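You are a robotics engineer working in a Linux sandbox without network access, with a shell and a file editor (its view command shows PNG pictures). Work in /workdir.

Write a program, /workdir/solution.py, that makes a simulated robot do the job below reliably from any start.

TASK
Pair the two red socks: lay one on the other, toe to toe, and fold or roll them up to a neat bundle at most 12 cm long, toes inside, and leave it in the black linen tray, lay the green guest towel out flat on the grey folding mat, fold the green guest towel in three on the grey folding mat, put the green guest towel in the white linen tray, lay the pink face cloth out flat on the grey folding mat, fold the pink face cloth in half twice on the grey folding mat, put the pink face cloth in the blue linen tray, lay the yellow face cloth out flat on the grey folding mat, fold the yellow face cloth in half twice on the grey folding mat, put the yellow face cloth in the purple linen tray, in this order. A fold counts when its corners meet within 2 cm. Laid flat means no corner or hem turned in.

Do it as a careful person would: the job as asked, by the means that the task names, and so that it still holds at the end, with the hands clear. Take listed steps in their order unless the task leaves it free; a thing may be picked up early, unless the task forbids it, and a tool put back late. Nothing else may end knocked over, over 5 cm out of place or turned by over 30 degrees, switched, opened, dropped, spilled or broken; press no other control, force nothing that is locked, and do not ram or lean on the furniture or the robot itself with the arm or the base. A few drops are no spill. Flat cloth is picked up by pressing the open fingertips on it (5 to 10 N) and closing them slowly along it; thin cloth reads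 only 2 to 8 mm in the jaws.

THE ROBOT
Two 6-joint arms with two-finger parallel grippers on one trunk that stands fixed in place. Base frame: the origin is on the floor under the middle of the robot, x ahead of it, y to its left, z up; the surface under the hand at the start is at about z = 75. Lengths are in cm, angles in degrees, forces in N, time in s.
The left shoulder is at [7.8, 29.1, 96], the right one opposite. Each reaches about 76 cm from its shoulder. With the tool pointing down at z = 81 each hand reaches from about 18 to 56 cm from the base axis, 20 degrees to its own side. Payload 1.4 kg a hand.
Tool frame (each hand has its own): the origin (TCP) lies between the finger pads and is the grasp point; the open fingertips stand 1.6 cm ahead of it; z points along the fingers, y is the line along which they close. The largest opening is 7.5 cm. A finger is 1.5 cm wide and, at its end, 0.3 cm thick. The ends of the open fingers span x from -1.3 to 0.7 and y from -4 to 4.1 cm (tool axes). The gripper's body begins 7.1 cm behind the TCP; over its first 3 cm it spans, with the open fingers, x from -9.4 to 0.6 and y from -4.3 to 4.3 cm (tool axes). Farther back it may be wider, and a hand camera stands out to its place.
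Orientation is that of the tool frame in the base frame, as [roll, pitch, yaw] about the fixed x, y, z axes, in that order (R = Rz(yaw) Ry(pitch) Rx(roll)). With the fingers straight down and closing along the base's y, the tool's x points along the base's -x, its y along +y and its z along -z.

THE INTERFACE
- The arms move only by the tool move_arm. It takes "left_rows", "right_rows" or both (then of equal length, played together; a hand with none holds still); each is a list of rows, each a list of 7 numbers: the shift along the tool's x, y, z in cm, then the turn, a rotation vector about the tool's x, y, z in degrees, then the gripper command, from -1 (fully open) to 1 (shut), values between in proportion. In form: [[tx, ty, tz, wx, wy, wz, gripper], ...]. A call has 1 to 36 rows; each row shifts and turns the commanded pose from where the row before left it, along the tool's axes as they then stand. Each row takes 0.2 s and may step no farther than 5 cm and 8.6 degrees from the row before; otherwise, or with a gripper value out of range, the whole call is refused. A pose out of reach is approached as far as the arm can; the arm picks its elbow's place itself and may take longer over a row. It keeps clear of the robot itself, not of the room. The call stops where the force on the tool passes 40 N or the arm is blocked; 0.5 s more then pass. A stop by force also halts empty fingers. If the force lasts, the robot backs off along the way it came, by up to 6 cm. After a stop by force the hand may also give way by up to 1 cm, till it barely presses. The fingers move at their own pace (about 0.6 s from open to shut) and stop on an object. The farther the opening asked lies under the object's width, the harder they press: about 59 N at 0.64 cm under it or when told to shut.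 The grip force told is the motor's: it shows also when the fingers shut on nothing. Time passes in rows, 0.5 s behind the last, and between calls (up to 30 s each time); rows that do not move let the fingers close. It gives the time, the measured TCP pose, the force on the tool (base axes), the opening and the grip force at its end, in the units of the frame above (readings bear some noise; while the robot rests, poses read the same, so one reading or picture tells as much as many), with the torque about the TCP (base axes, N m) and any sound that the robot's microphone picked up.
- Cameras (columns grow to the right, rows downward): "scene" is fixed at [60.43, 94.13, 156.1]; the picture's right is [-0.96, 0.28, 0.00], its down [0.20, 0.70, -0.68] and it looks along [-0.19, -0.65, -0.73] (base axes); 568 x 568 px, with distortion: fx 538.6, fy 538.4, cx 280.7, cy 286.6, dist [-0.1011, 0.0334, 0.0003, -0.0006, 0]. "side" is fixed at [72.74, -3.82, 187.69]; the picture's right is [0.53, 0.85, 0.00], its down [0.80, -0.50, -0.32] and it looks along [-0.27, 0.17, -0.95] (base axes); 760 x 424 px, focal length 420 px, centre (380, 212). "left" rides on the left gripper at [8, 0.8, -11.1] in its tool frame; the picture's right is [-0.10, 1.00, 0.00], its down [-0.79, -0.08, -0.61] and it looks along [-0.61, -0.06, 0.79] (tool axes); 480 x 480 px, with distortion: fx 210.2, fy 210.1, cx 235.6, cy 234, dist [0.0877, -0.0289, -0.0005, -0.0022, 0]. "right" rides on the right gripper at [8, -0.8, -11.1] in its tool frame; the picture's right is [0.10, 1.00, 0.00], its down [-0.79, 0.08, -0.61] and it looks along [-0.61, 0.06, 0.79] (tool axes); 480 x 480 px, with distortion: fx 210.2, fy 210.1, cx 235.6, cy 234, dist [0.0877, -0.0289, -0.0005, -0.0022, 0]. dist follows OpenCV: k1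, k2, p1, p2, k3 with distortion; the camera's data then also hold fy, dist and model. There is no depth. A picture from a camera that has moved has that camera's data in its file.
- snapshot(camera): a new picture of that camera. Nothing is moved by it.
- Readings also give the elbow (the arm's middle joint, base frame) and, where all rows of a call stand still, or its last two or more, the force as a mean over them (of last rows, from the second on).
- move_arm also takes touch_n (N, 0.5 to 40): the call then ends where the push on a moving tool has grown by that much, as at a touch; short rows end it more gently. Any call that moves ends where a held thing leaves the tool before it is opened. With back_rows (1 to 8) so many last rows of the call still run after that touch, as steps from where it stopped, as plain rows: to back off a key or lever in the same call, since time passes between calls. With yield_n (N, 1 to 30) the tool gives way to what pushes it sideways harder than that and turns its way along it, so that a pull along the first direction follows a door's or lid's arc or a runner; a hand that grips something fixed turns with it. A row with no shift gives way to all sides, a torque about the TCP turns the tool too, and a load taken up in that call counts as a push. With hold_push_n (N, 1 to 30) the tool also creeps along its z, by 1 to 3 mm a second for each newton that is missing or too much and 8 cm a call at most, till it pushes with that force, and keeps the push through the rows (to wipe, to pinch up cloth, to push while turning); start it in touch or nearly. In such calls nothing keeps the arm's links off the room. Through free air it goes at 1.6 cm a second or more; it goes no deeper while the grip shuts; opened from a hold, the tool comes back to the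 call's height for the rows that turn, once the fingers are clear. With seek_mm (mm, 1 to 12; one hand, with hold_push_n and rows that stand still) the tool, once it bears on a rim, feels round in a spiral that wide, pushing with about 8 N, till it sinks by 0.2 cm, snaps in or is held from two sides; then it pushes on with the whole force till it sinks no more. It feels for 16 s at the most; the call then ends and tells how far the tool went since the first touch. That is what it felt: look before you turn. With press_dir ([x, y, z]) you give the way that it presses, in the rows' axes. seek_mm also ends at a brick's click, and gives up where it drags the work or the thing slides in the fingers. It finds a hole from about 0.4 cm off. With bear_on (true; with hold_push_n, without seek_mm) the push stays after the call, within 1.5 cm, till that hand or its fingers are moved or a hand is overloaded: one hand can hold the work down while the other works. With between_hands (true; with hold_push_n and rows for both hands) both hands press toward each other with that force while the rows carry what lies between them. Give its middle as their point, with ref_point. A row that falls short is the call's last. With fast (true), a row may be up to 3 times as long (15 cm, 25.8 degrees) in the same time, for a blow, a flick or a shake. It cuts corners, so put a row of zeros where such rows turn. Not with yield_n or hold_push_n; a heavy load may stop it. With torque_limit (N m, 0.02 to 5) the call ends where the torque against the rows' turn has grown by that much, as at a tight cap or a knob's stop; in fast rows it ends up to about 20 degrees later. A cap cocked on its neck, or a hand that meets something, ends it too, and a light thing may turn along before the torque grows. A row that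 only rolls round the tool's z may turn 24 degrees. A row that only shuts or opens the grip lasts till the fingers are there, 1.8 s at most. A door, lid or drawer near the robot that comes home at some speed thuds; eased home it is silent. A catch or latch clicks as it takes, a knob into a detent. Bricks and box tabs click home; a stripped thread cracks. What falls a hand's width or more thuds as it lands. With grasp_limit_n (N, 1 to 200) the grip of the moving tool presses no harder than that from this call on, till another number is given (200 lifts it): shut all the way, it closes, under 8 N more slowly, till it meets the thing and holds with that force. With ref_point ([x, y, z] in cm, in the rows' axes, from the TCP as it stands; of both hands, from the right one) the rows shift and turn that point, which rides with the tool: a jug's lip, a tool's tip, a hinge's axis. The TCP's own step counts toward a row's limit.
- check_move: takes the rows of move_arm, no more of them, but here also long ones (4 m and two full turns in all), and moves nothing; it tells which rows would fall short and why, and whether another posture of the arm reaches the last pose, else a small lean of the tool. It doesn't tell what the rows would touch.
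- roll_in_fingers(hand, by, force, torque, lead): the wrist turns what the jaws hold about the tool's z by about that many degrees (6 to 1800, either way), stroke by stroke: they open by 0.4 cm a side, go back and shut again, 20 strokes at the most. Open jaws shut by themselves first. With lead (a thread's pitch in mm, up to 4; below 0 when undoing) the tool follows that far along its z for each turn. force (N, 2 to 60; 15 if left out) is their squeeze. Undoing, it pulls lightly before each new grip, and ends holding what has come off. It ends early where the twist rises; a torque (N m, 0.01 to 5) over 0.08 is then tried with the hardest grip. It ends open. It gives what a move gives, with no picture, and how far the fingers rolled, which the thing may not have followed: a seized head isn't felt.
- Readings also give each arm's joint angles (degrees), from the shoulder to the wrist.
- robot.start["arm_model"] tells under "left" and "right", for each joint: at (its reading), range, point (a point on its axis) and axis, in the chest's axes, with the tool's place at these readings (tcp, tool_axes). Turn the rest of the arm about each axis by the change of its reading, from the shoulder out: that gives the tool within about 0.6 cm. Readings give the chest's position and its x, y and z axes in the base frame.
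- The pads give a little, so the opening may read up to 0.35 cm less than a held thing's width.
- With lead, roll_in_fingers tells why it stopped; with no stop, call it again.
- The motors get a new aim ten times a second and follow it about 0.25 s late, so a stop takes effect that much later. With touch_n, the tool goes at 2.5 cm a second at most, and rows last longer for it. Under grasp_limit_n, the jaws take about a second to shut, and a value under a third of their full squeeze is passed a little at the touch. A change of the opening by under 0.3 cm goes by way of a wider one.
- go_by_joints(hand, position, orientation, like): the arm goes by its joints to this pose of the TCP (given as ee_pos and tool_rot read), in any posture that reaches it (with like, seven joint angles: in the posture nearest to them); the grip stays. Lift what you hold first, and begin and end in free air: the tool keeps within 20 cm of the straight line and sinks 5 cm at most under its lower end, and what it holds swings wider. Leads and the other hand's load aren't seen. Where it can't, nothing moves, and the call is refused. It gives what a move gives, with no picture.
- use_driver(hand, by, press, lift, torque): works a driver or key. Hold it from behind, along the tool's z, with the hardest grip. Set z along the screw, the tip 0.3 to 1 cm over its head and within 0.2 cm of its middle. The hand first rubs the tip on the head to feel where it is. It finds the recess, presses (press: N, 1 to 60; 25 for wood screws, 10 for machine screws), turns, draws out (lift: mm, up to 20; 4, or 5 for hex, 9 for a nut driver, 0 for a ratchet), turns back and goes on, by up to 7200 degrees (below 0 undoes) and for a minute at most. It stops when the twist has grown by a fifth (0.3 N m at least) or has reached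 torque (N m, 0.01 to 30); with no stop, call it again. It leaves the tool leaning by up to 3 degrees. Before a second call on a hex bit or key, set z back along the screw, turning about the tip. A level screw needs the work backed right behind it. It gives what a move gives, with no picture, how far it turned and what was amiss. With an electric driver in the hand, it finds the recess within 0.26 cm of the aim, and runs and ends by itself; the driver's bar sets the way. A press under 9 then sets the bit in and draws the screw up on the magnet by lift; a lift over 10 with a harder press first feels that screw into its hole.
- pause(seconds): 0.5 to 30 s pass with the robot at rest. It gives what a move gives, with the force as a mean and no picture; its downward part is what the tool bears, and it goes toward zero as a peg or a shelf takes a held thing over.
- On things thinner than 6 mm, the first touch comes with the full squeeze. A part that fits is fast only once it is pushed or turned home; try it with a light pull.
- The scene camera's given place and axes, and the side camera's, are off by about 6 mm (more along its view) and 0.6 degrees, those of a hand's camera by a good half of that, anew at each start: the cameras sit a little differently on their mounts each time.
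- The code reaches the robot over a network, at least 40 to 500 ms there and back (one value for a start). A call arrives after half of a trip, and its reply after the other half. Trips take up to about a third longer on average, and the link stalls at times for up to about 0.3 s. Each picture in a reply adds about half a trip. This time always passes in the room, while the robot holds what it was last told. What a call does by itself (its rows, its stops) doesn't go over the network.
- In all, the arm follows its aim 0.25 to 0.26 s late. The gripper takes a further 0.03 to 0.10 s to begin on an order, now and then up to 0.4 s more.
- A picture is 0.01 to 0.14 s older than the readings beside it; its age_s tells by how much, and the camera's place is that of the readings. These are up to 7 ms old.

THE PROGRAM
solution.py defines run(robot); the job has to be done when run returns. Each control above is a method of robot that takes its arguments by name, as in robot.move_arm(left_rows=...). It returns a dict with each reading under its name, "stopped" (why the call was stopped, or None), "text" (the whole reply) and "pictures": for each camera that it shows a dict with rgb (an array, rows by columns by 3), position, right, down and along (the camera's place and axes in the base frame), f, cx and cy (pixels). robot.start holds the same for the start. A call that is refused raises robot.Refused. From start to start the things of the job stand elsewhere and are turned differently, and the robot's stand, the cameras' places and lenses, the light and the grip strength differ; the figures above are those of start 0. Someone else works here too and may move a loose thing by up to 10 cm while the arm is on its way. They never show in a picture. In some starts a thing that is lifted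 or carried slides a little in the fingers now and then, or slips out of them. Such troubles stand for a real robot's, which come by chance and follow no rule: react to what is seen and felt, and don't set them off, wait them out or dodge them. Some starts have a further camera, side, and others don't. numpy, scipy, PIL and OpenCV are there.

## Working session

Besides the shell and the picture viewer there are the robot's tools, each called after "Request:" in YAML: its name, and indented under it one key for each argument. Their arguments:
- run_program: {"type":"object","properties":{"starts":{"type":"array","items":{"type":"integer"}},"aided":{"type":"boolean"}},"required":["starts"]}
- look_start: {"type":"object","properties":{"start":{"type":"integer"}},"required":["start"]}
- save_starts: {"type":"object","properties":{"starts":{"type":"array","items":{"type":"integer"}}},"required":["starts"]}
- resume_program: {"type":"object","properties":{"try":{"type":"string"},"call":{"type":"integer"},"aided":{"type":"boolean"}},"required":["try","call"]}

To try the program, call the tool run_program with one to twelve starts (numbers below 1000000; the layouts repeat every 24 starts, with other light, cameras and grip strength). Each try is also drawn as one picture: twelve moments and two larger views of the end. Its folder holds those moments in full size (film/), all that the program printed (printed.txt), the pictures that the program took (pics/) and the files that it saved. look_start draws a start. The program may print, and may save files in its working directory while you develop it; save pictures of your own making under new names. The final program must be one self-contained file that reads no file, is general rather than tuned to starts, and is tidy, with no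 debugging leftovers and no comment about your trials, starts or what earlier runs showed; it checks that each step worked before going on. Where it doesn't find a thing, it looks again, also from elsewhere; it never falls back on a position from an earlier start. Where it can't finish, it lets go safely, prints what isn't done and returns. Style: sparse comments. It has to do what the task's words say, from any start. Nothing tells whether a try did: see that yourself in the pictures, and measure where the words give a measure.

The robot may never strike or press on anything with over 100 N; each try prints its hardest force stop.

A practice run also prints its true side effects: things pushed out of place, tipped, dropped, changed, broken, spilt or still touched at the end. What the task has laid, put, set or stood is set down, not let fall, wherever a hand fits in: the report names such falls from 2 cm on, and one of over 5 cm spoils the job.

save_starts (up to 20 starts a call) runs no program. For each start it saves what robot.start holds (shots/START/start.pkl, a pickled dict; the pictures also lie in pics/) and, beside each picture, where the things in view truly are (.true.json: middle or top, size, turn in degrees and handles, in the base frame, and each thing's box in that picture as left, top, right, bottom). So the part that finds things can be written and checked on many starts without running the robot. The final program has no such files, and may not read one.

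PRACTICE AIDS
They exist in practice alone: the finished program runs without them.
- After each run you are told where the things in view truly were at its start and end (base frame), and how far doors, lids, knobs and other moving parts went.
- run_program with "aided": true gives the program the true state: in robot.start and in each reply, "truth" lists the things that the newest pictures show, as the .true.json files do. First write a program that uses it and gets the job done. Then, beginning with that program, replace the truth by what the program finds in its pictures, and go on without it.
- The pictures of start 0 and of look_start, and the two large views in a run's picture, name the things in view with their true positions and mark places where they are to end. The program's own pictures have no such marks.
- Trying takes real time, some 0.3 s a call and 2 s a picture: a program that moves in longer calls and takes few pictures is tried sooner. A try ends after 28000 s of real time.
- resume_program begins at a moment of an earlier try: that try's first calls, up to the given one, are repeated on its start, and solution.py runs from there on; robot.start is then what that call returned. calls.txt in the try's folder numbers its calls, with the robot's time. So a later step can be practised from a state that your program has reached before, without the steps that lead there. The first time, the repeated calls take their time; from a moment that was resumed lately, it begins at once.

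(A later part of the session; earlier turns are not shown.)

```bash
cd /workdir; cat src/a_base.py src/b_view.py
```

```text
import math

import cv2
import numpy as np
from scipy import ndimage, optimize
from scipy.spatial.transform import Rotation

HANDS = ("left", "right")
SIDE = {"left": 1.0, "right": -1.0}
UP = np.array([0.0, 0.0, 1.0])
OPEN, SHUT = -1.0, 1.0


class Failed(Exception):
    pass


# ---------------------------------------------------------------- geometry

def vec(*a):
    return np.array(a, float)


def norm(v):
    return float(np.linalg.norm(v))


def unit(v):
    return np.asarray(v, float) / (norm(v) + 1e-12)


def at(xy, z):
    return vec(xy[0], xy[1], z)


def perp(v):
    return vec(-v[1], v[0])


def heading(v):
    return math.degrees(math.atan2(v[1], v[0]))


def toward(deg):
    return vec(math.cos(math.radians(deg)), math.sin(math.radians(deg)))


def wrap(deg, period=360.0):
    return (deg + period / 2) % period - period / 2


def rot(rotvec_deg):
    return cv2.Rodrigues(np.radians(np.asarray(rotvec_deg, float)))[0]


def rotvec(R):
    return np.degrees(Rotation.from_matrix(R).as_rotvec())


def tool_frame(yaw, lean=0.0):
    """Fingers down, camera looking along `yaw`; `lean` swings the fingers that way."""
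    angles = np.stack(np.broadcast_arrays(yaw, -np.asarray(lean)), -1)
    return Rotation.from_euler("ZY", angles, degrees=True).as_matrix() * [-1, 1, -1]


def tipped(way, deg):
    """The turn that swings fingers that point down by `deg` toward the level direction `way`."""
    return rot(at(-perp(way), 0) * deg)


def raised(pts, z):
    pts = np.asarray(pts, float)
    return np.concatenate([pts[..., :2], np.full(pts.shape[:-1] + (1,), z)], -1)


def rectangle(centre, yaw, size):
    u, v = toward(yaw) * size[0] / 2, toward(yaw + 90) * size[1] / 2
    return np.array([u + v, v - u, -u - v, u - v]) + centre


# ---------------------------------------------------------------- arm

SHOULDER_Z, UPPER, FORE, WRIST, FINGER, CRANK, TIP = 96.0, 26.4, (24.5, 6.0), 7.4, 16.63, 4.4, 1.6
LIMITS = np.array([[-145, 170], [-85, 115], [26, 172], [-85, 85], [5, 175], [-114, 114]], float)
PLATE = vec(15.4, 41.5, 85.5)  # how far the robot's base plate reaches in x, y and z

# the hand as balls in tool axes: place, radius with the robot's own margin, lowest height allowed
HAND_BALLS = np.array([(x, s * y, z, r, low) for x, y, z, r, low in (
    (0, 2.5, 0.5, 2.7, 70), (-1, 3.5, -4, 4.0, 77.3), (-1.8, 3.5, -8.6, 3.3, 79.5), (-7, 3.5, -8.6, 4.7, 79.5))
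    for s in (1, -1)] + [(-4.4, 0, -13, 4.2, 81), (3, 0, -12, 2.4, 79.5), (8, 0, -11.5, 2.9, 79.7)])
RADII = np.r_[HAND_BALLS[:, 3], [4.8] * 7]


def arm_base(hand):
    return vec(6.0, 30.0 * SIDE[hand])


def forward(hand, q):
    """TCP, tool axes and the centres of the arm's balls, for one set of joint angles or many."""
    s, j = SIDE[hand], np.radians(q).T[..., None]
    az, lift, pitch = -s * j[0], j[1] + j[2] - math.pi / 2, j[1] + j[2] + j[3] - math.pi / 2
    out = np.concatenate([np.cos(az), np.sin(az), 0 * az], -1)
    shoulder = at(arm_base(hand), SHOULDER_Z) + 2 * out
    elbow = shoulder + UPPER * (np.sin(j[1]) * out + np.cos(j[1]) * UP)
    wrist = elbow + np.cos(lift) * (FORE[0] * out + FORE[1] * UP) + np.sin(lift) * (FORE[1] * out - FORE[0] * UP)
    centre = wrist + WRIST * (np.cos(pitch) * out - np.sin(pitch) * UP)
    R = (Rotation.from_euler("ZYZ", np.concatenate([az, pitch, s * (j[4] - math.pi / 2)], -1))
         * Rotation.from_euler("XY", np.concatenate([-s * j[5], 0 * az + math.pi / 2], -1))).as_matrix()
    p = centre + R @ vec(CRANK, 0, FINGER)
    links = [centre] + [wrist + t * (elbow - wrist) for t in (0, 0.25, 0.5, 0.75, 1)] + [(shoulder + elbow) / 2]
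    return p, R, np.concatenate([p[..., None, :] + HAND_BALLS[:, :3] @ R.swapaxes(-1, -2), np.stack(links, -2)], -2)


def inverse(hand, p, R):
    """Joint angles with the elbow up, for one pose or many; beyond the arm's length the elbow overstretches."""
    s, fore = SIDE[hand], math.hypot(*FORE)
    (yx, yy, yz), (zx, zy, zz) = R[..., 1].T, R[..., 2].T
    cx, cy, cz = (p - FINGER * R[..., 2] - CRANK * R[..., 0] - at(arm_base(hand), SHOULDER_Z)).T
    az = np.arctan2(cy, cx)
    ca, sa = np.cos(az), np.sin(az)
    pitch, swing = np.arctan2(-zz, zx * ca + zy * sa), np.arcsin(0.999999 * (zy * ca - zx * sa))
    cp, sp = np.cos(pitch), np.sin(pitch)
    r, h = np.hypot(cx, cy) - 2.0 - WRIST * cp, cz + WRIST * sp
    far = np.hypot(r, h)
    d = np.minimum(np.maximum(far, 2.0), UPPER + fore - 1e-3)
    q2 = np.arctan2(r, h) - np.arccos((UPPER ** 2 + d * d - fore ** 2) / (2 * UPPER * d))
    q3 = np.arccos((d * d - UPPER ** 2 - fore ** 2) / (2 * UPPER * fore)) + math.atan2(FORE[1], FORE[0])
    out = yx * ca + yy * sa
    roll = np.arctan2(out * sp + yz * cp, (yy * ca - yx * sa) * np.cos(swing) - (out * cp - yz * sp) * np.sin(swing))
    return np.degrees([-s * az, q2, q3 - 0.1 * (far - d), pitch - q2 - q3 + math.pi / 2,
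                       math.pi / 2 + s * swing, -s * roll]).T


def body_gap(hand, pts):
    """Room left between the hand and the robot's plate, its mast or the upper arm."""
    own = pts[:, :len(HAND_BALLS)]
    over = np.abs(own) - PLATE
    gaps = [np.linalg.norm(np.maximum(over, 0), axis=-1) + np.minimum(over.max(-1), 0),
            np.linalg.norm(own[..., :2], axis=-1) - 5.0,
            np.linalg.norm(own - pts[:, -1:], axis=-1) - 4.5,
            np.linalg.norm(own - at(arm_base(hand), SHOULDER_Z - 2), axis=-1) - 6.0]
    return (np.min(gaps, 0) - HAND_BALLS[:, 3]).min(1)


def arm_gap(a, b):
    d = np.linalg.norm(a[..., :, None, :] - b[..., None, :, :], axis=-1)
    return (d - RADII[:, None] - RADII).min((-1, -2))
# ---------------------------------------------------------------- pictures

TABLE_Z, MAT_Z, RIM_Z = 75.0, 75.3, 78.0
MAT_SIZE = (34.0, 43.0)

# log(R/G), log(B/G) against the grey of the mat
TINTS = {"grey": (0.0, 0.0), "wood": (0.17, -0.30), "red": (0.85, -0.10), "green": (-0.36, -0.30),
         "pink": (0.43, 0.05), "yellow": (0.17, -0.76), "blue": (-0.28, 0.27), "purple": (0.21, 0.43)}
TINT_NAMES = list(TINTS)
TINT_TABLE = np.array(list(TINTS.values()), np.float32)

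# outlines of the two open fingers about their tips, in the left camera's picture
FINGER_OUTLINES = (((-23.6, 33.6), (-7.6, 10.8), (0, 0), (3.6, 4.8), (5, 17), (4.8, 40)),
                   ((-0.8, 37.6), (-2.8, 7.6), (0, 0), (7.2, 7.6), (17, 23.6), (33, 36)))
FINGERTIPS = np.array([[0.75, -3.92, 1.6], [0.75, 3.92, 1.6]])


def sample(img, uv, outside=0.0):
    uv = np.asarray(uv, np.float32)
    flat = uv if uv.ndim == 3 else uv.reshape(1, -1, 2)
    out = cv2.remap(img, flat, None, cv2.INTER_LINEAR, borderValue=(outside,) * 4)
    return out.reshape(uv.shape[:-1] + img.shape[2:])


def nearest_tint(ch):
    d = ((ch[..., None, :2] - TINT_TABLE) ** 2).sum(-1)
    return d.argmin(-1), np.sqrt(d.min(-1))


class View:
    """A picture with its camera; R's columns are the picture's right, down and along."""

    def __init__(self, name, pic):
        self.name, self.rgb = name, np.ascontiguousarray(pic["rgb"])
        self.pos = np.array(pic["position"], float)
        u, _, vt = np.linalg.svd(np.array([pic["right"], pic["down"], pic["along"]], float).T)
        self.R = u @ vt
        self.K = np.array([[pic["f"], 0, pic["cx"]], [0, pic.get("fy", pic["f"]), pic["cy"]], [0, 0, 1]], float)
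        self.dist = np.array(pic.get("dist", np.zeros(5)), float)
        a = np.log(cv2.GaussianBlur(self.rgb.astype(np.float32), (0, 0), 0.7) + 4)
        self.ch = np.dstack([a[..., 0] - a[..., 1], a[..., 2] - a[..., 1], a[..., 1]])
        self.free = np.ones(self.rgb.shape[:2], np.float32)

    def project(self, pts):
        c = (np.asarray(pts, float) - self.pos) @ self.R
        depth = np.maximum(c[..., 2], 1e-3)
        x, y = c[..., 0] / depth, c[..., 1] / depth
        r2 = x * x + y * y
        k1, k2, p1, p2, k3 = self.dist
        f = 1 + r2 * (k1 + r2 * (k2 + r2 * k3))
        u = self.K[0, 0] * (x * f + 2 * p1 * x * y + p2 * (r2 + 2 * x * x)) + self.K[0, 2]
        v = self.K[1, 1] * (y * f + p1 * (r2 + 2 * y * y) + 2 * p2 * x * y) + self.K[1, 2]
        return np.where((r2 < 2.6)[..., None], np.stack([u, v], -1), -1e4)

    def ideal(self, uv):
        n = cv2.undistortPoints(np.asarray(uv, float).reshape(-1, 1, 2), self.K, self.dist).reshape(-1, 2)
        return np.c_[n, np.ones(len(n))]

    def on_plane(self, uv, z):
        d = self.ideal(uv) @ self.R.T
        return self.pos + d * ((z - self.pos[2]) / np.minimum(d[:, 2], -1e-3))[:, None]

    def balance(self, cast, places):
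        """Takes the colour cast out, judged by the mat and the wood around it; returns the cast."""
        uv = self.project(places)
        s = sample(self.ch, uv)[sample(self.free, uv) > 0.99]
        s = s[s[:, 2] > 3.5]
        for reach in (0.2, 0.12, 0.08):
            kind, off = nearest_tint(s[:, :2] - cast)
            good = (kind < 2) & (off < reach)
            if good.sum() > 30:
                cast = np.median(s[good, :2] - TINT_TABLE[kind[good]], 0)
        self.ch[..., :2] -= cast
        return cast

    def fingertips(self, guesses):
        """Where the open fingers' tips stand in a hand's picture."""
        img, found = np.log(cv2.GaussianBlur(self.rgb.astype(np.float32), (0, 0), 0.7) + 8), []
        outlines = np.array(FINGER_OUTLINES, float)
        if self.name == "right":
            outlines = outlines[::-1, ::-1] * [-1, 1]
        shifts = np.mgrid[-14:14.1:0.5, -12:12.1:0.5].reshape(2, -1).T
        for guess, outline in zip(guesses, outlines):
            score = np.zeros(len(shifts))
            for a, b in zip(outline, outline[1:]):
                out = -perp(unit(b - a)) * 1.8
                pts = guess + shifts[:, None] + np.linspace(a, b, 6)[1:-1]
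                step = np.linalg.norm(sample(img, pts + out) - sample(img, pts - out), axis=-1)
                score += np.minimum(step, 0.9).sum(1)
            found.append(guess + shifts[score.argmax()])
        return np.array(found)

    def mat_edges(self, corners, reach):
        """Rows (side, ideal ray) where grey turns to wood within `reach` pixels of the mat's outline."""
        found, steps = [], np.arange(-reach - 6, reach + 7.0)
        for k in range(4):
            a, b = corners[k], corners[(k + 1) % 4]
            pts, along = np.linspace(a, b, 34)[2:-2], unit(b - a)
            uv = self.project(pts)
            t = self.project(pts + 0.1 * along) - uv
            n = np.c_[-t[:, 1], t[:, 0]] / (np.linalg.norm(t, axis=1)[:, None] + 1e-9)
            n *= np.sign(((self.project(pts - 0.1 * at(perp(along), 0)) - uv) * n).sum(1))[:, None]
            grid = uv[:, None] + steps[None, :, None] * n[:, None]
            s, free = sample(self.ch, grid), sample(self.free, grid) > 0.99
            w, off = (s[..., 0] * 0.17 - s[..., 1] * 0.3) / 0.119, np.abs(s[..., 0] * 0.3 + s[..., 1] * 0.17) / 0.345
            grey = free & (np.abs(w) < 0.4) & (off < 0.08) & (s[..., 2] > 3.5)
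            wood = free & (w > 0.55) & (w < 1.6) & (off < 0.1) & (s[..., 2] > 3.3)
            hit = (w[:, 6:-6] < 0.5) & (w[:, 7:-5] >= 0.5) & wood[:, 8:-4] & wood[:, 9:-3]
            for j in range(5):
                hit &= grey[:, j:j - 12]
            for i in np.flatnonzero(hit.any(1)):
                j = 6 + min(np.flatnonzero(hit[i]), key=lambda j: abs(steps[j + 6]))
                found.append([k, *(uv[i] + n[i] * (steps[j] + (0.5 - w[i, j]) / (w[i, j + 1] - w[i, j])))])
        found = np.array(found).reshape(-1, 3)
        return np.c_[found[:, 0], self.ideal(found[:, 1:])] if len(found) else np.zeros((0, 4))
```

```bash
cd /workdir; cat src/c_world.py
```

```text
# ---------------------------------------------------------------- calibration

class World:
    """Running estimate of the mat's place and of how joints and cameras differ from their readings."""

    SLOT = {"left": 3, "right": 18, "scene": 33, "side": 39}

    def __init__(self):
        arm = [1, 1, 1, 3, 2.5, 2.5] + [0.8, 1.2, 0.8] + [0.3] * 3 + [0.35] * 3
        fixed = [0.6] * 3 + [0.5] * 3
        self.x = np.zeros(45)
        self.info = np.diag(1 / np.array([4, 4, 4] + arm * 2 + fixed * 2, float) ** 2)
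        self.cast, self.fixed = {}, set()

    def mat(self, x=None, shrink=0.0):
        x = self.x if x is None else x
        return rectangle(x[:2], x[2], np.array(MAT_SIZE) - 2 * shrink)

    def bias(self, hand, q, x=None):
        x = (self.x if x is None else x)[self.SLOT[hand]:]
        j = np.radians(q).T
        a, b, c = j[1], j[1] + j[2] - math.radians(104), j[1] + j[2] + j[3] - math.pi / 2
        load = [0.8 * np.sin(a) + 0.5 * np.cos(b) - 0.6, np.cos(b) + 0.3 * np.cos(c) - 0.9, np.cos(c)]
        d = np.zeros_like(q) + x[:6]
        d[..., 1:4] += x[6:9] * np.array(load).T
        return d

    def true_pose(self, hand, read, x=None):
        q = inverse(hand, *read)
        return forward(hand, q + self.bias(hand, q, x))[:2]

    def read_joints(self, hand, p, R):
        q = inverse(hand, p, R)
        return q - self.bias(hand, q - self.bias(hand, q))

    def camera(self, name, given, read, x):
        """True place and axes of a camera; x may end in six numbers for this picture's own error."""
        i = self.SLOT[name]
        if name not in HANDS:
            return given[0] + x[i:i + 3], rot(x[i + 3:i + 6]) @ given[1]
        p, R = self.true_pose(name, read, x)
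        if len(x) > 45:
            p, R = p + x[45:48], rot(x[48:51]) @ R
        return (p + R @ (read[1].T @ (given[0] - read[0]) + x[i + 9:i + 12]),
                R @ rot(x[i + 12:i + 15]) @ read[1].T @ given[1])

    def place(self, view, read=None, tips=False, own=True):
        """Puts the picture's camera where it truly is, and learns from it."""
        name, given = view.name, (view.pos, view.R)
        view.pos, view.R = self.camera(name, given, read, self.x)
        spread = (np.mgrid[-16:32:1.5, -30:30:1.5].reshape(2, -1).T @ rot([0, 0, self.x[2]])[:2, :2].T) + self.x[:2]
        first = name not in self.cast
        self.cast[name] = view.balance(self.cast.get(name, np.zeros(2, np.float32)), raised(spread, MAT_Z))
        if name in self.fixed:
            return view
        seen = None
        if tips:
            guess = (FINGERTIPS @ read[1].T + read[0] - given[0]) @ given[1] @ view.R.T + view.pos
            seen = view.ideal(view.fingertips(view.project(guess)))[:, :2]
        own_info = np.diag(1 / np.array([0.25] * 3 + [0.45] * 3) ** 2)
        prior, x0 = np.block([[self.info, np.zeros((45, 6))], [np.zeros((6, 45)), own_info]]), np.r_[self.x, np.zeros(6)]
        i = self.SLOT[name]
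        used = [0, 1, 2] + (list(range(i, i + 15)) + list(range(45, 51)) if name in HANDS else list(range(i, i + 6)))
        f, x = view.K[0, 0], x0.copy()

        def misfit(x, edges):
            pos, R = self.camera(name, given, read, x)
            c = raised(self.mat(x), MAT_Z) - pos
            n = (np.cross(c, np.roll(c, -1, 0)) @ R)[edges[:, 0].astype(int)]
            r = f * (n * edges[:, 1:]).sum(1) / np.linalg.norm(n[:, :2], axis=1) / 1.5
            if seen is None:
                return r
            mount = x[i + 9:i + 15]
            c = (FINGERTIPS - read[1].T @ (given[0] - read[0]) - mount[:3]) @ rot(mount[3:]) @ read[1].T @ given[1]
            return np.r_[r, f * (c[:, :2] / c[:, 2:] - seen).ravel() / 1.2]

        H = prior
        for reach, scales in ((38 if first else 14, (20, 6, 2)), (5, (1, 1))):
            edges = view.mat_edges(raised(self.mat(x), MAT_Z), reach)
            if len(edges) < 8:
                break
            for scale in scales:
                r = misfit(x, edges)
                J = np.zeros((len(r), 51))
                for k in used:
                    J[:, k] = (misfit(x + 1e-3 * np.eye(51)[k], edges) - r) / 1e-3
                w = 1 / (1 + (r / scale) ** 2)
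                H = prior + J.T @ (J * w[:, None])
                x = x - np.linalg.solve(H, J.T @ (w * r) + prior @ (x - x0))
            view.pos, view.R = self.camera(name, given, read, x)
        view.edges = np.bincount(edges[:, 0].astype(int), minlength=4)
        self.x = x[:45]
        self.info = H[:45, :45] - H[:45, 45:] @ np.linalg.solve(H[45:, 45:], H[45:, :45])
        view.pos, view.R = self.camera(name, given, read, x if own else self.x)
        if name not in HANDS and (view.edges > 6).sum() >= 3:
            self.fixed.add(name)
        return view

    def find_mat(self, view):
        """First guess at the mat: the rectangle of grey and red that has wood around it."""
        xs, ys = np.arange(5, 85, 0.5), np.arange(-80, 80, 0.5)
        uv = view.project(raised(np.stack(np.meshgrid(xs, ys, indexing="ij"), -1), MAT_Z))
        ch, free = sample(view.ch, uv), sample(view.free, uv) > 0.99
        kind, _ = nearest_tint(ch)
        lit = free & (ch[..., 2] > 3.5)
        inside = (lit & (kind == 0)) + 3.0 * (free & (kind == 2)) - 2.0 * (lit & (kind == 1)) - (free & ~lit)
        best = (-1e9, None)
        for yaw in range(-20, 21, 4):
            masks = [np.zeros((131, 131), np.float32) for _ in range(2)]
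            for m, grow in zip(masks, (0, 5)):
                box = rectangle(vec(65, 65), yaw, 2 * np.array(MAT_SIZE) + 2 * grow)
                cv2.fillConvexPoly(m, np.round(box[:, ::-1]).astype(np.int32), 1.0)
            score = (cv2.filter2D(inside.astype(np.float32), -1, masks[0], borderType=cv2.BORDER_CONSTANT)
                     + 3 * cv2.filter2D((lit & (kind == 1)).astype(np.float32), -1, masks[1] - masks[0],
                                        borderType=cv2.BORDER_CONSTANT))
            a, b = np.unravel_index(score.argmax(), score.shape)
            best = max(best, (float(score[a, b]), (xs[a], ys[b], yaw)))
        self.x[:3] = best[1]
        return best[0] > 2500
```

```bash
cd /workdir; cat src/d_rig.py
```

```text
# ---------------------------------------------------------------- motion

CRUISE_Z = 85.0
BLOCKED = 10.0  # plans that cost this much can't be carried out

# tilts (about x and y) and spins (about z) by which a carrying hand may depart from the axes wished for
OFFSETS = np.array(sorted(((x, y, spin) for x in range(-72, 73, 8) for y in range(-72, 73, 8) if math.hypot(x, y) < 73
                           for spin in (0, 15, -15, 30, -30, 50, -50, 75, -75)), key=norm), float)
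OFFSET_TURNS = (Rotation.from_rotvec(OFFSETS * [1, 1, 0], degrees=True)
                * Rotation.from_rotvec(OFFSETS * [0, 0, 1], degrees=True)).as_matrix()


def between(a, b, t):
    return a[0] + t * (b[0] - a[0]), a[1] @ rot(t * rotvec(a[1].T @ b[1]))


def other(hand):
    return HANDS[1 - HANDS.index(hand)]


def jaws(opening):
    return 1 - 2 * min(opening, 7.5) / 7.5


def tip_pose(tip, R):
    return tip - TIP * R[..., 2], R


def parked(hand):
    yaw = 55 * SIDE[hand]
    return at(arm_base(hand) + 22 * toward(yaw), 97), tool_frame(yaw)


class Rig:
    """Moves the hands and takes pictures, all in true poses."""

    def __init__(self, robot):
        self.robot, self.now, self.world = robot, robot.start, World()
        self.command = {h: self.reading(h) for h in HANDS}
        self.grip = {h: jaws(self.gap(h)) for h in HANDS}

    def reading(self, hand):
        R = Rotation.from_euler("xyz", self.now[hand + "_tool_rot"], degrees=True).as_matrix()
        return np.array(self.now[hand + "_ee_pos"], float), R

    def pose(self, hand):
        return self.world.true_pose(hand, self.reading(hand))

    def tip(self, hand):
        p, R = self.pose(hand)
        return p + TIP * R[:, 2]

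    def aim(self, hand):
        return self.world.true_pose(hand, self.command[hand])

    def gap(self, hand):
        return self.now[hand + "_finger_gap"]

    def force(self, hand):
        return np.array(self.now.get(hand + "_mean force", self.now[hand + "_contact_force"]), float)

    def mask_arms(self, view):
        for h in HANDS:
            p, R = self.reading(h)
            if h == view.name:
                view.free[310:, 60:440] = 0
                for s in (-1, 1):
                    y = self.gap(h) / 2
                    finger = [(1.3, y - 0.5, 1.9), (1.3, y + 0.9, 1.9), (1.0, y + 2.9, -5.5), (1.0, y - 0.5, -7),
                              (-5, y - 0.6, -7), (-1.5, y - 0.6, 1.6)]
                    uv = view.project(p + (np.array(finger) * [1, s, 1]) @ R.T)
                    cv2.fillConvexPoly(view.free, cv2.convexHull(uv[uv[:, 0] > -1e3].astype(np.int32)), 0.0)
                continue
            pts = forward(h, inverse(h, *self.pose(h)))[2]
            for uv, depth, r in zip(view.project(pts), (pts - view.pos) @ view.R[:, 2], RADII + 0.7):
                if depth > r and uv[0] > -1e3:
                    cv2.circle(view.free, (int(uv[0]), int(uv[1])), int(view.K[0, 0] * r / depth) + 2, 0.0, -1)
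        return view

    def view_of(self, name, pic, **options):
        view = self.mask_arms(View(name, pic))
        return self.world.place(view, self.reading(name) if name in HANDS else None, **options)

    def look(self, name, **options):
        return self.view_of(name, self.robot.snapshot(camera=name)["pictures"][name], **options)

    # planning

    def room(self, hand, p, R):
        """For many poses: the room left to joint limits, robot and table, and the arm's balls."""
        q = self.world.read_joints(hand, p, R)
        pts = forward(hand, q)[2]
        slack = np.minimum(q - LIMITS[:, 0], LIMITS[:, 1] - q).min(1)
        height = (p[:, 2:] + R[:, 2] @ HAND_BALLS[:, :3].T - HAND_BALLS[:, 4]).min(1)
        return np.min([slack / 4, body_gap(hand, pts) - 0.5, height], 0), pts

    def choose(self, wishes, rise=0.0):
        """wishes: hand -> (fingertip, axes to choose from, their costs). Returns the cost and each hand's choice."""
        ranked = []
        for h, (tip, Rs, cost) in wishes.items():
            room, pts = self.room(h, *tip_pose(tip, Rs))
            if rise:
                room = np.minimum(room, self.room(h, *tip_pose(tip + rise * UP, Rs))[0])
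            cost = cost + (room < 0) * (BLOCKED - 5 * room) + 0.3 * np.clip(1.5 - room, 0, 1.5)
            order = np.argsort(cost)[:50]
            ranked.append((order, cost[order], pts[order]))
        if len(ranked) == 1:
            return ranked[0][1][0], {h: ranked[0][0][0] for h in wishes}
        (ia, ca, a), (ib, cb, b) = ranked
        if arm_gap(a[0], b[0]) > 2.5:
            return ca[0] + cb[0], dict(zip(wishes, (ia[0], ib[0])))
        gap = arm_gap(a[:, None], b[None])
        total = ca[:, None] + cb + 0.6 * np.maximum(2.5 - gap, 0) + (gap < -0.5) * BLOCKED
        i, j = np.unravel_index(total.argmin(), total.shape)
        return total[i, j], dict(zip(wishes, (ia[i], ib[j])))

    def route(self, paths):
        """paths: hand -> list of (fingertip, axes wished for). Returns the worst cost and poses within reach."""
        poses, last, worst = {h: [] for h in paths}, {}, 0.0
        for stops in zip(*paths.values()):
            for count in (60, len(OFFSETS)):
                offsets, wishes = OFFSETS[:count], {}
                for h, (tip, R) in zip(paths, stops):
                    cost = ((offsets / [40, 40, 70]) ** 2).sum(1) + (((offsets - last.get(h, offsets)) / 40) ** 2).sum(1)
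                    wishes[h] = (tip, OFFSET_TURNS[:count] @ R, cost)
                cost, chosen = self.choose(wishes)
                if cost < 0.5:
                    break
            worst = max(worst, cost)
            for h, i in chosen.items():
                last[h] = OFFSETS[i]
                poses[h].append(tip_pose(wishes[h][0], wishes[h][1][i]))
        return worst, poses

    def swing(self, starts, goals):
        """Poses along the joints' straight way, kept high in between, and the least room on it."""
        t, poses, pts, room = np.linspace(0, 1, 13)[:, None], {}, [], 9.0
        for h in HANDS:
            a, b = starts[h], goals.get(h, starts[h])
            p, R, _ = forward(h, (1 - t) * inverse(h, *a) + t * inverse(h, *b))
            ramps = [end[0][2] + 1.5 * np.linalg.norm(p[:, :2] - end[0][:2], axis=1) for end in (a, b)]
            p[:, 2] = np.maximum(p[:, 2], np.minimum(np.minimum(*ramps), CRUISE_Z + TIP))
            left, balls = self.room(h, p, R)
            pts.append(balls)
            if h in goals:
                poses[h], room = list(zip(p, R))[1:], min(room, left[1:-1].min() - min(left[0], left[-1], 0) + 0.4)
        gap = arm_gap(*pts)
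        return poses, min(room, gap[1:-1].min() - min(gap[0], gap[-1], 2.0) + 0.5)

    # moving

    def play(self, tracks, **options):
        """tracks: hand -> list of (position, axes, grip), one a row. Returns why it ended early, or None."""
        count, k = max(len(t) for t in tracks.values()), 2.9 if options.get("fast") else 1.0
        for first in range(0, count, 36):
            rows = {}
            for h, track in tracks.items():
                p, R = self.command[h]
                rows[h + "_rows"] = []
                for i in range(first, min(first + 36, count)):
                    *pose, g = track[min(i, len(track) - 1)]
                    p2, R2, _ = forward(h, self.world.read_joints(h, *pose))
                    shift, turn = R.T @ (p2 - p), rotvec(R.T @ R2)
                    shift *= min(1.0, 4.95 * k / (norm(shift) + 1e-9)) * (norm(shift) > 0.02)
                    turn *= min(1.0, 8.5 * k / (norm(turn) + 1e-9)) * (norm(turn) > 0.05)
                    rows[h + "_rows"].append([float(v) for v in (*shift, *turn, g)])
                    p, R = p + R @ shift, R @ rot(turn)
                self.command[h], self.grip[h] = (p, R), g
            self.now = self.robot.move_arm(**rows, **options)
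            why = self.now["stopped"] or next((s for s in self.now["text"].split("\n") if "out of reach" in s), None)
            if why:
                for h in tracks:
                    self.command[h] = self.reading(h)
                return why
        return None

    def go(self, poses, step=4.0, grip=None, turn=8.0, **options):
        """Straight through each hand's list of poses, at `step` cm a row at most; the hands pass theirs together."""
        ways = {h: [self.aim(h)] + (p if isinstance(p, list) else [p]) for h, p in poses.items()}
        legs = np.max([[max(norm(b[0] - a[0]) / step, norm(rotvec(a[1].T @ b[1])) / turn, 1e-3)
                        for a, b in zip(way, way[1:])] for way in ways.values()], 0)
        clock = np.r_[0, np.cumsum(legs)]
        stops = np.interp(np.linspace(0, clock[-1], math.ceil(clock[-1]) + 1)[1:], clock, np.arange(len(clock)) - 1e-9)
        return self.play({h: [(*between(way[int(s)], way[int(s) + 1], s % 1), self.grip[h] if grip is None else grip)
                              for s in stops] for h, way in ways.items()}, **options)

    def hold_still(self, grips, **options):
        """grips: hand -> gripper command for each row."""
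        return self.play({h: [(*self.aim(h), g) for g in gs] for h, gs in grips.items()}, **options)

    def carry(self, paths, step=3.5, **options):
        return self.go(self.route(paths)[1], step, **options)

    def travel(self, goals, grip=OPEN):
        """Takes empty hands to their goals; a hand without one stands aside."""
        here, aside = {h: self.aim(h) for h in HANDS}, {h: parked(h) for h in HANDS}
        goals = {**aside, **goals}
        plans = [[goals]] + [[{h: goals[h]}, goals] for h in HANDS] + [[{h: aside[h]}, goals] for h in HANDS]
        best = (-1e9, None)
        for plan in plans + [[aside, goals]] + [[{h: aside[h]}, aside, {h: goals[h]}, goals] for h in HANDS]:
            state, legs = dict(here), []
            for leg in plan:
                leg = {h: g for h, g in leg.items() if norm(g[0] - state[h][0]) + norm(g[1] - state[h][1]) > 0.05
                       and not (g is aside[h] and norm(g[0] - state[h][0]) < 3)}
                if leg:
                    legs.append(self.swing(state, leg))
                    state.update(leg)
            room = min((leg[1] for leg in legs), default=0.0)
            if room > best[0]:
                best = (room, legs)
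            if room >= 0:
                break
        for poses, _ in best[1]:
            why = self.go(poses, 9.0, grip, 18.0, fast=True)
            if why:
                return why
        return None
```

```bash
cd /workdir; cat src/e_see.py src/f_hands.py
```

```text
# ---------------------------------------------------------------- shapes

CLOTH_Z = 75.7
STEP = 0.25  # spacing of an outline's points


def cross(a, b):
    return a[..., 0] * b[..., 1] - a[..., 1] * b[..., 0]


def line_through(pts):
    mid = pts.mean(0)
    along = np.linalg.svd(pts - mid, full_matrices=False)[2][0]
    return mid, along * (1 if along @ (pts[-1] - pts[0]) >= 0 else -1)


def meeting(a, b):
    return a[0] + a[1] * cross(b[0] - a[0], b[1]) / (cross(a[1], b[1]) + 1e-9)


def likeness(ch, colour):
    """1 at the colour's own tint, -1 at any other."""
    own = TINT_TABLE[TINT_NAMES.index(colour)]
    ways = [own - t for name, t in zip(TINT_NAMES, TINT_TABLE) if name != colour]
    return np.clip(np.min([1 + (ch[..., :2] - own) @ w * (2 / (w @ w)) for w in ways], 0), -1, 1)


class Patch:
    """A square of the table from above: over 0 where it has the colour, under 0 where not, 0 where unseen."""

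    def __init__(self, views, colour, centre, half, z=CLOTH_Z, cell=0.2):
        self.origin, self.cell, self.views = centre - half, cell, views
        grid = raised(self.origin + cell * np.indices((round(2 * half / cell) + 1,) * 2).transpose(1, 2, 0), z)
        total, weight = np.zeros((2,) + grid.shape[:2])
        for view in views:
            uv = view.project(grid)
            w = (sample(view.free, uv) > 0.99) * (view.K[0, 0] * (view.pos[2] - z) / ((grid - view.pos) ** 2).sum(-1)) ** 6
            total, weight = total + w * likeness(sample(view.ch, uv), colour), weight + w
        self.seen = weight > 0
        self.value = (total / np.maximum(weight, 1e-12)).astype(np.float32)

    def at(self, pts):
        return sample(self.value, ((pts - self.origin) / self.cell)[..., ::-1])

    def outlines(self, least=12.0):
        """The pieces of that colour, largest first."""
        disc = cv2.getStructuringElement(cv2.MORPH_ELLIPSE, (3, 3))
        mask = cv2.morphologyEx((cv2.GaussianBlur(self.value, (0, 0), 0.6) > 0.02).astype(np.uint8), cv2.MORPH_OPEN, disc)
        labels, count = ndimage.label(mask)
        sizes = np.bincount(labels.ravel())[1:] * self.cell ** 2
        return [Outline(self, ndimage.binary_fill_holes(labels == k + 1)) for k in np.argsort(-sizes) if sizes[k] > least]

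    def shift_to(self, close, point, radius=4.5, reach=3.0):
        """How far what lies around `point` has moved in a closer look, and how much is then left unexplained."""
        around = np.mgrid[-radius:radius + 0.1:0.3, -radius:radius + 0.1:0.3].reshape(2, -1).T
        around = around[np.linalg.norm(around, axis=1) < radius] + point
        shifts = np.mgrid[-reach:reach + 0.01:0.15, -reach:reach + 0.01:0.15].reshape(2, -1).T
        now, before = np.clip(2 * close.at(around), -1, 1), np.clip(2 * self.at(around - shifts[:, None]), -1, 1)
        off = (np.abs(now) * (now - before) ** 2).sum(1) / (4 * np.abs(now).sum() + 1e-6)
        k = (off + 0.006 * (shifts ** 2).sum(1)).argmin()
        return shifts[k], off[k]


class Corner:
    """A point where an outline turns sharply outward."""

    def __init__(self, outline, i):
        P, self.index = np.roll(outline.pts, -i, 0), i
        sides = [P[-3:-13:-1], P[3:13]]
        lines = [line_through(s) for s in sides]
        apex = meeting(*lines)
        self.blunt = norm(apex - P[0])
        self.point = P[0] + (apex - P[0]) * min(1.0, 0.3 / (self.blunt + 1e-6))
        self.angle = (heading(lines[0][1]) - heading(lines[1][1])) % 360
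        self.out = heading(lines[1][1]) + self.angle / 2 + 180
        self.angles = [(heading(P[-k] - P[0]) - heading(P[k] - P[0])) % 360 for k in (3, 6, 12, 22)]
        self.runs = sorted(STEP * int(np.argmax(np.r_[np.abs(cross(way[3:60] - mid, along)) > 0.5, True]))
                           for way, (mid, along) in zip((P[::-1], P), lines))
        self.chance = 0.0


class Outline:
    """The border of a piece, counter-clockwise."""

    def __init__(self, patch, mask):
        self.patch, self.cells = patch, patch.origin + patch.cell * np.argwhere(mask)
        self.area, self.centre = len(self.cells) * patch.cell ** 2, self.cells.mean(0)
        hidden = np.pad(~patch.seen, 1, constant_values=True)
        self.hidden = patch.origin + patch.cell * np.argwhere(mask & ndimage.binary_dilation(hidden, iterations=2)[1:-1, 1:-1])
        ring = max(cv2.findContours(mask.astype(np.uint8), cv2.RETR_EXTERNAL, cv2.CHAIN_APPROX_NONE)[0], key=len)
        ring = ndimage.gaussian_filter1d(patch.origin + patch.cell * ring[:, 0, ::-1], 1.0, axis=0, mode="wrap")
        ring = ring[::1 if cross(ring, np.roll(ring, -1, 0)).sum() > 0 else -1]
        ring = np.r_[ring, ring[:1]]
        run = np.r_[0, np.cumsum(np.linalg.norm(np.diff(ring, axis=0), axis=1))]
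        marks = np.linspace(0, run[-1], max(48, round(run[-1] / STEP)), endpoint=False)
        self.pts = np.stack([np.interp(marks, run, ring[:, k]) for k in range(2)], 1)

    def corners(self):
        P, turn = self.pts, 0
        for k in (4, 9):
            a, b = P - np.roll(P, k, 0), np.roll(P, -k, 0) - P
            turn = turn + np.degrees(np.arctan2(cross(a, b), (a * b).sum(1))) / 2
        peaks = np.flatnonzero((turn == ndimage.maximum_filter1d(turn, 13, mode="wrap")) & (turn > 30))
        return [Corner(self, i) for i in peaks]

    def distance(self, pts):
        return np.linalg.norm(np.asarray(pts)[..., None, :] - self.pts, axis=-1).min(-1)

    def quad(self):
        """The four straight sides that fit best, as corners counter-clockwise."""
        (x, y), size, yaw = cv2.minAreaRect(self.pts.astype(np.float32))
        corners = rectangle(vec(x, y), yaw, size)
        for reach in (2.0, 0.7):
            lines = []
            for a, b in zip(corners, np.roll(corners, -1, 0)):
                along, rel = unit(b - a), self.pts - a
                t = rel @ along / (norm(b - a) + 1e-6)
                near = (t > 0.08) & (t < 0.92) & (np.abs(cross(along, rel)) < reach)
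                line = line_through(self.pts[near][np.argsort(t[near])]) if near.sum() > 0.4 * norm(b - a) / STEP > 2 else None
                lines.append(line or (a, along))
            corners = np.array([meeting(lines[k - 1], lines[k]) for k in range(4)])
        return corners

    def misfit(self, corners):
        """How far the outline strays from a polygon."""
        return float(self.distance(np.linspace(corners, np.roll(corners, -1, 0), 25, endpoint=False)).max())


def sides(corners):
    return np.linalg.norm(np.roll(corners, -1, 0) - corners, axis=1)


class Sock:
    """A flat sock: the middles of toe, bend and cuff, and the ways that foot and leg point."""

    def __init__(self, outline):
        self.outline, P, cells = outline, outline.pts, outline.cells
        span = np.linalg.norm(P[:, None] - P, axis=-1)
        i, j = np.unravel_index(span.argmax(), span.shape)
        chord, mid = unit(P[j] - P[i]), (P[i] + P[j]) / 2
        limbs = [cells[s * (cells - mid) @ chord > 2.5] for s in (1, -1)]
        for _ in range(2):
            lines = [line_through(limb) for limb in limbs]
            lines = [(m, way * np.sign(way @ (m - mid))) for m, way in lines]
            self.bend = meeting(*lines) if abs(cross(lines[0][1], lines[1][1])) > 0.25 else outline.centre
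            limbs = [cells[(cells - self.bend) @ way > 3] for _, way in lines]
        ends = []
        for limb, (m, way) in zip(limbs, lines):
            t = (limb - m) @ way
            last = limb[t > t.max() - 3].mean(0)
            ends.append(((t > t.max() - 1.3).sum(), last + way * (t.max() - (last - m) @ way), way))
        (_, self.toe, self.foot), (_, self.cuff, self.leg) = sorted(ends, key=lambda e: e[0])
        self.length = norm(self.toe - self.bend) + norm(self.cuff - self.bend)
# ---------------------------------------------------------------- handling cloth

HOVER = 4.0
EMPTY_GAP = 0.09


class Spot:
    """Where to pinch: one finger lands on `point`, the other `opening` farther toward the heading `out`."""

    def __init__(self, point, out, give=15, opening=3.6, ends=None, turn=0.0):
        self.point, self.out, self.give, self.opening = point, out, give, opening
        self.ends, self.turn = point if ends is None else ends, turn

    def choices(self, hand):
        """Fingertip places, axes, costs and closing headings."""
        off, side, lean = (a.ravel() for a in np.meshgrid(
            np.linspace(-self.give, self.give, 2 * math.ceil(self.give / 12) + 1), (90, -90),
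            (0, 7, -7, 14, -14, 21, -21, 27, 32, 37, 41)))
        out = self.out + off
        yaw, ways = out + side, np.c_[np.cos(np.radians(out)), np.sin(np.radians(out))]
        twist = wrap(yaw - heading(self.point - arm_base(hand)))
        later = twist + self.turn - off + heading(self.point - arm_base(hand)) - heading(self.ends - arm_base(hand))
        cost = (0.5 * (off / max(self.give, 12)) ** 2 + (lean / 35) ** 2 + (twist / 200) ** 2
                + (np.maximum(np.abs(later) - 95, 0) / 40) ** 2)
        return raised(self.point + ways * self.opening / 2, MAT_Z), tool_frame(yaw, lean), cost, out


class Hands(Rig):
    """Looks at cloth, pinches it and lets it go."""

    def __init__(self, robot):
        super().__init__(robot)
        self.held, self.looks = {}, {h: 0 for h in HANDS}

    def viewpoint(self, pts, hands=HANDS):
        """The hand and pose that show these places best."""
        yaw, lean, z = (a.ravel() for a in np.meshgrid(np.arange(-150, 151, 15.0), (0, 6, 12, 19, 27, 36), (104, 101, 97)))
        Rs, ahead = tool_frame(yaw, lean), np.c_[np.cos(np.radians(yaw)), np.sin(np.radians(yaw))]
        camera = Rs @ vec(8, 0, -11.1 - TIP)
        near, far = ((z - TIP + camera[:, 2] - MAT_Z) * np.tan(np.radians(lean + a)) for a in (-7, 28))
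        across = ahead[:, ::-1] * [-1, 1]
        u, v = ahead @ pts.T, across @ pts.T
        place = (ahead * (u.max(1) + u.min(1) - near - far)[:, None] + across * (v.max(1) + v.min(1))[:, None]) / 2
        tips = np.c_[place - camera[:, :2], z - TIP]
        cost = 0.25 * np.maximum(np.ptp(u, axis=1) - (far - near), 0) + (lean / 20) ** 2 + (104 - z) / 20
        options = []
        for h in hands:
            turn = np.degrees(np.arccos(np.clip(((Rs * self.aim(h)[1]).sum((1, 2)) - 1) / 2, -1, 1)))
            effort = turn / 300 + np.linalg.norm(tips - self.aim(h)[0], axis=1) / 120
            total, chosen = self.choose({h: (tips, Rs, cost + effort)})
            options.append((total, h, tip_pose(tips[chosen[h]], Rs[chosen[h]])))
        return min(options, key=lambda o: o[0])[1:]

    def view_over(self, pts, hands=HANDS):
        hand, pose = self.viewpoint(pts, hands)
        self.travel({hand: pose})
        self.looks[hand] += 1
        return self.look(hand, tips=self.looks[hand] < 3 and self.gap(hand) > 7.3)

    def search(self, colour):
        """Pieces of that colour anywhere on the table, from the fixed cameras or else from the hands."""
        middle = self.world.x[:2] + vec(8, 8)
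        views = [self.look("scene")]
        for shift in (None, (0, 0), (26, 18), (26, -18), (0, -34), (0, 42), (30, 40)):
            if shift is not None:
                views.append(self.view_over(rectangle(self.world.x[:2] + shift, 0, (26, 36))))
            found = [o for o in Patch(views, colour, middle, 58, CLOTH_Z + 1, 0.5).outlines(20)
                     if 12 < o.centre[0] < 80 and o.centre[1] < middle[1] + 52]
            if found:
                return found
        raise Failed(f"can't find anything {colour}")

    def survey(self, colour, around=None, z=CLOTH_Z):
        """Whole outlines of the pieces of that colour, looked for first around the given places."""
        for attempt in range(3):
            if around is None or attempt:
                found = self.search(colour)
                around = np.concatenate([o.pts for o in found if o.area > 0.4 * found[0].area])
            views, centre, focus = [], (around.max(0) + around.min(0)) / 2, around
            for _ in range(3):
                views.append(self.view_over(focus))
                found = Patch(views, colour, centre, 36, z).outlines()
                found = [o for o in found if o.area > 0.25 * found[0].area and o.distance(around).min() < 15]
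                hidden = [o.hidden for o in found if len(o.hidden) > 3]
                if not hidden:
                    break
                focus = np.concatenate([h + d for h in hidden for d in rectangle(vec(0, 0), 0, (10, 10))])
            if found:
                self.robot.keep(colour, views, found)  #DEV
                return found
        raise Failed(f"can't get a look at anything {colour}")

    def plan_pinch(self, spots):
        """The cost, and for each hand its fingertip place, axes and closing heading."""
        choices = {h: spot.choices(h) for h, spot in spots.items()}
        cost, chosen = self.choose({h: c[:3] for h, c in choices.items()}, rise=HOVER)
        return cost, {h: (choices[h][0][i], choices[h][1][i], choices[h][3][i]) for h, i in chosen.items()}

    def pinch(self, colour, outline, spots, hover=HOVER, push=7.0, grip=SHUT):
        """Pinches all the spots after a close look at each. False if the cloth has moved or a hand stays empty."""
        cost, plan = self.plan_pinch(spots)
        if cost >= BLOCKED or self.travel({h: tip_pose(tip + hover * UP, R) for h, (tip, R, _) in plan.items()}):
            self.robot.say("pinch blocked", cost)  #DEV
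            return False
        downs, self.held = {}, {}
        for h, (tip, R, out) in plan.items():
            close = Patch([self.look(h, own=False)], colour, tip[:2], 8)
            shift, off = outline.patch.shift_to(close, tip[:2])
            self.robot.keep("close", close.views, [])  #DEV
            self.robot.say("close", h, shift, off, "yaw/lean", heading(-R[:, 0]), math.degrees(math.acos(min(1, -R[2, 2]))))  #DEV
            if off > 0.15:
                return False
            self.command[h] = self.reading(h)
            downs[h] = [(*tip_pose(tip + at(shift, z), R), jaws(spots[h].opening))
                        for z in (hover * 0.75, hover * 0.5, 1.0, 0.2)]
            self.held[h] = Grip(R, out, shift)
        if self.play(downs):
            self.let_go(spots)
            return False
        self.robot.say("down", *[x for h in spots for x in (self.tip(h), self.force(h))])  #DEV
        self.hold_still({h: [self.grip[h]] * 3 + [(self.grip[h] + grip) / 2, grip, grip] for h in spots}, hold_push_n=push)
        for h in spots:
            p, R = self.reading(h)
            self.command[h] = ((p + self.command[h][0]) / 2 * [1, 1, 0] + (p[2] - 0.4) * UP, self.command[h][1])
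            self.held[h].tip = self.tip(h)
        self.robot.say("shut", *[x for h in spots for x in (self.tip(h), self.force(h), self.gap(h), self.now[h + "_gripper_force"])])  #DEV
        if not self.holding(spots):
            self.let_go(spots)
            return False
        return True

    def holding(self, hands):
        return all(self.gap(h) > EMPTY_GAP for h in hands)

    def let_go(self, hands, opening=3.0, away=(0.0, 0.0), rise=5.0):
        tracks = {}
        for h in hands:
            (p, R), g = self.aim(h), min(self.grip[h], jaws(opening + self.gap(h) * (self.grip[h] > 0.5)))
            tracks[h] = [(p, R, g)] + [(p + at(np.multiply(away, min(1, 2 * t)), rise * t), R, g) for t in (0.2, 0.55, 1)]
        self.play(tracks)
        self.held = {}


class Grip:
    """How a hand took hold: its axes, the heading toward the cloth's edge, and what the close look corrected."""

    def __init__(self, axes, out, shift):
        self.axes, self.out, self.shift, self.tip = axes, out, shift, None

    def turned(self, deg):
        return rot([0, 0, deg]) @ tool_frame(heading(perp(self.axes[:2, 1]) * -1))
```

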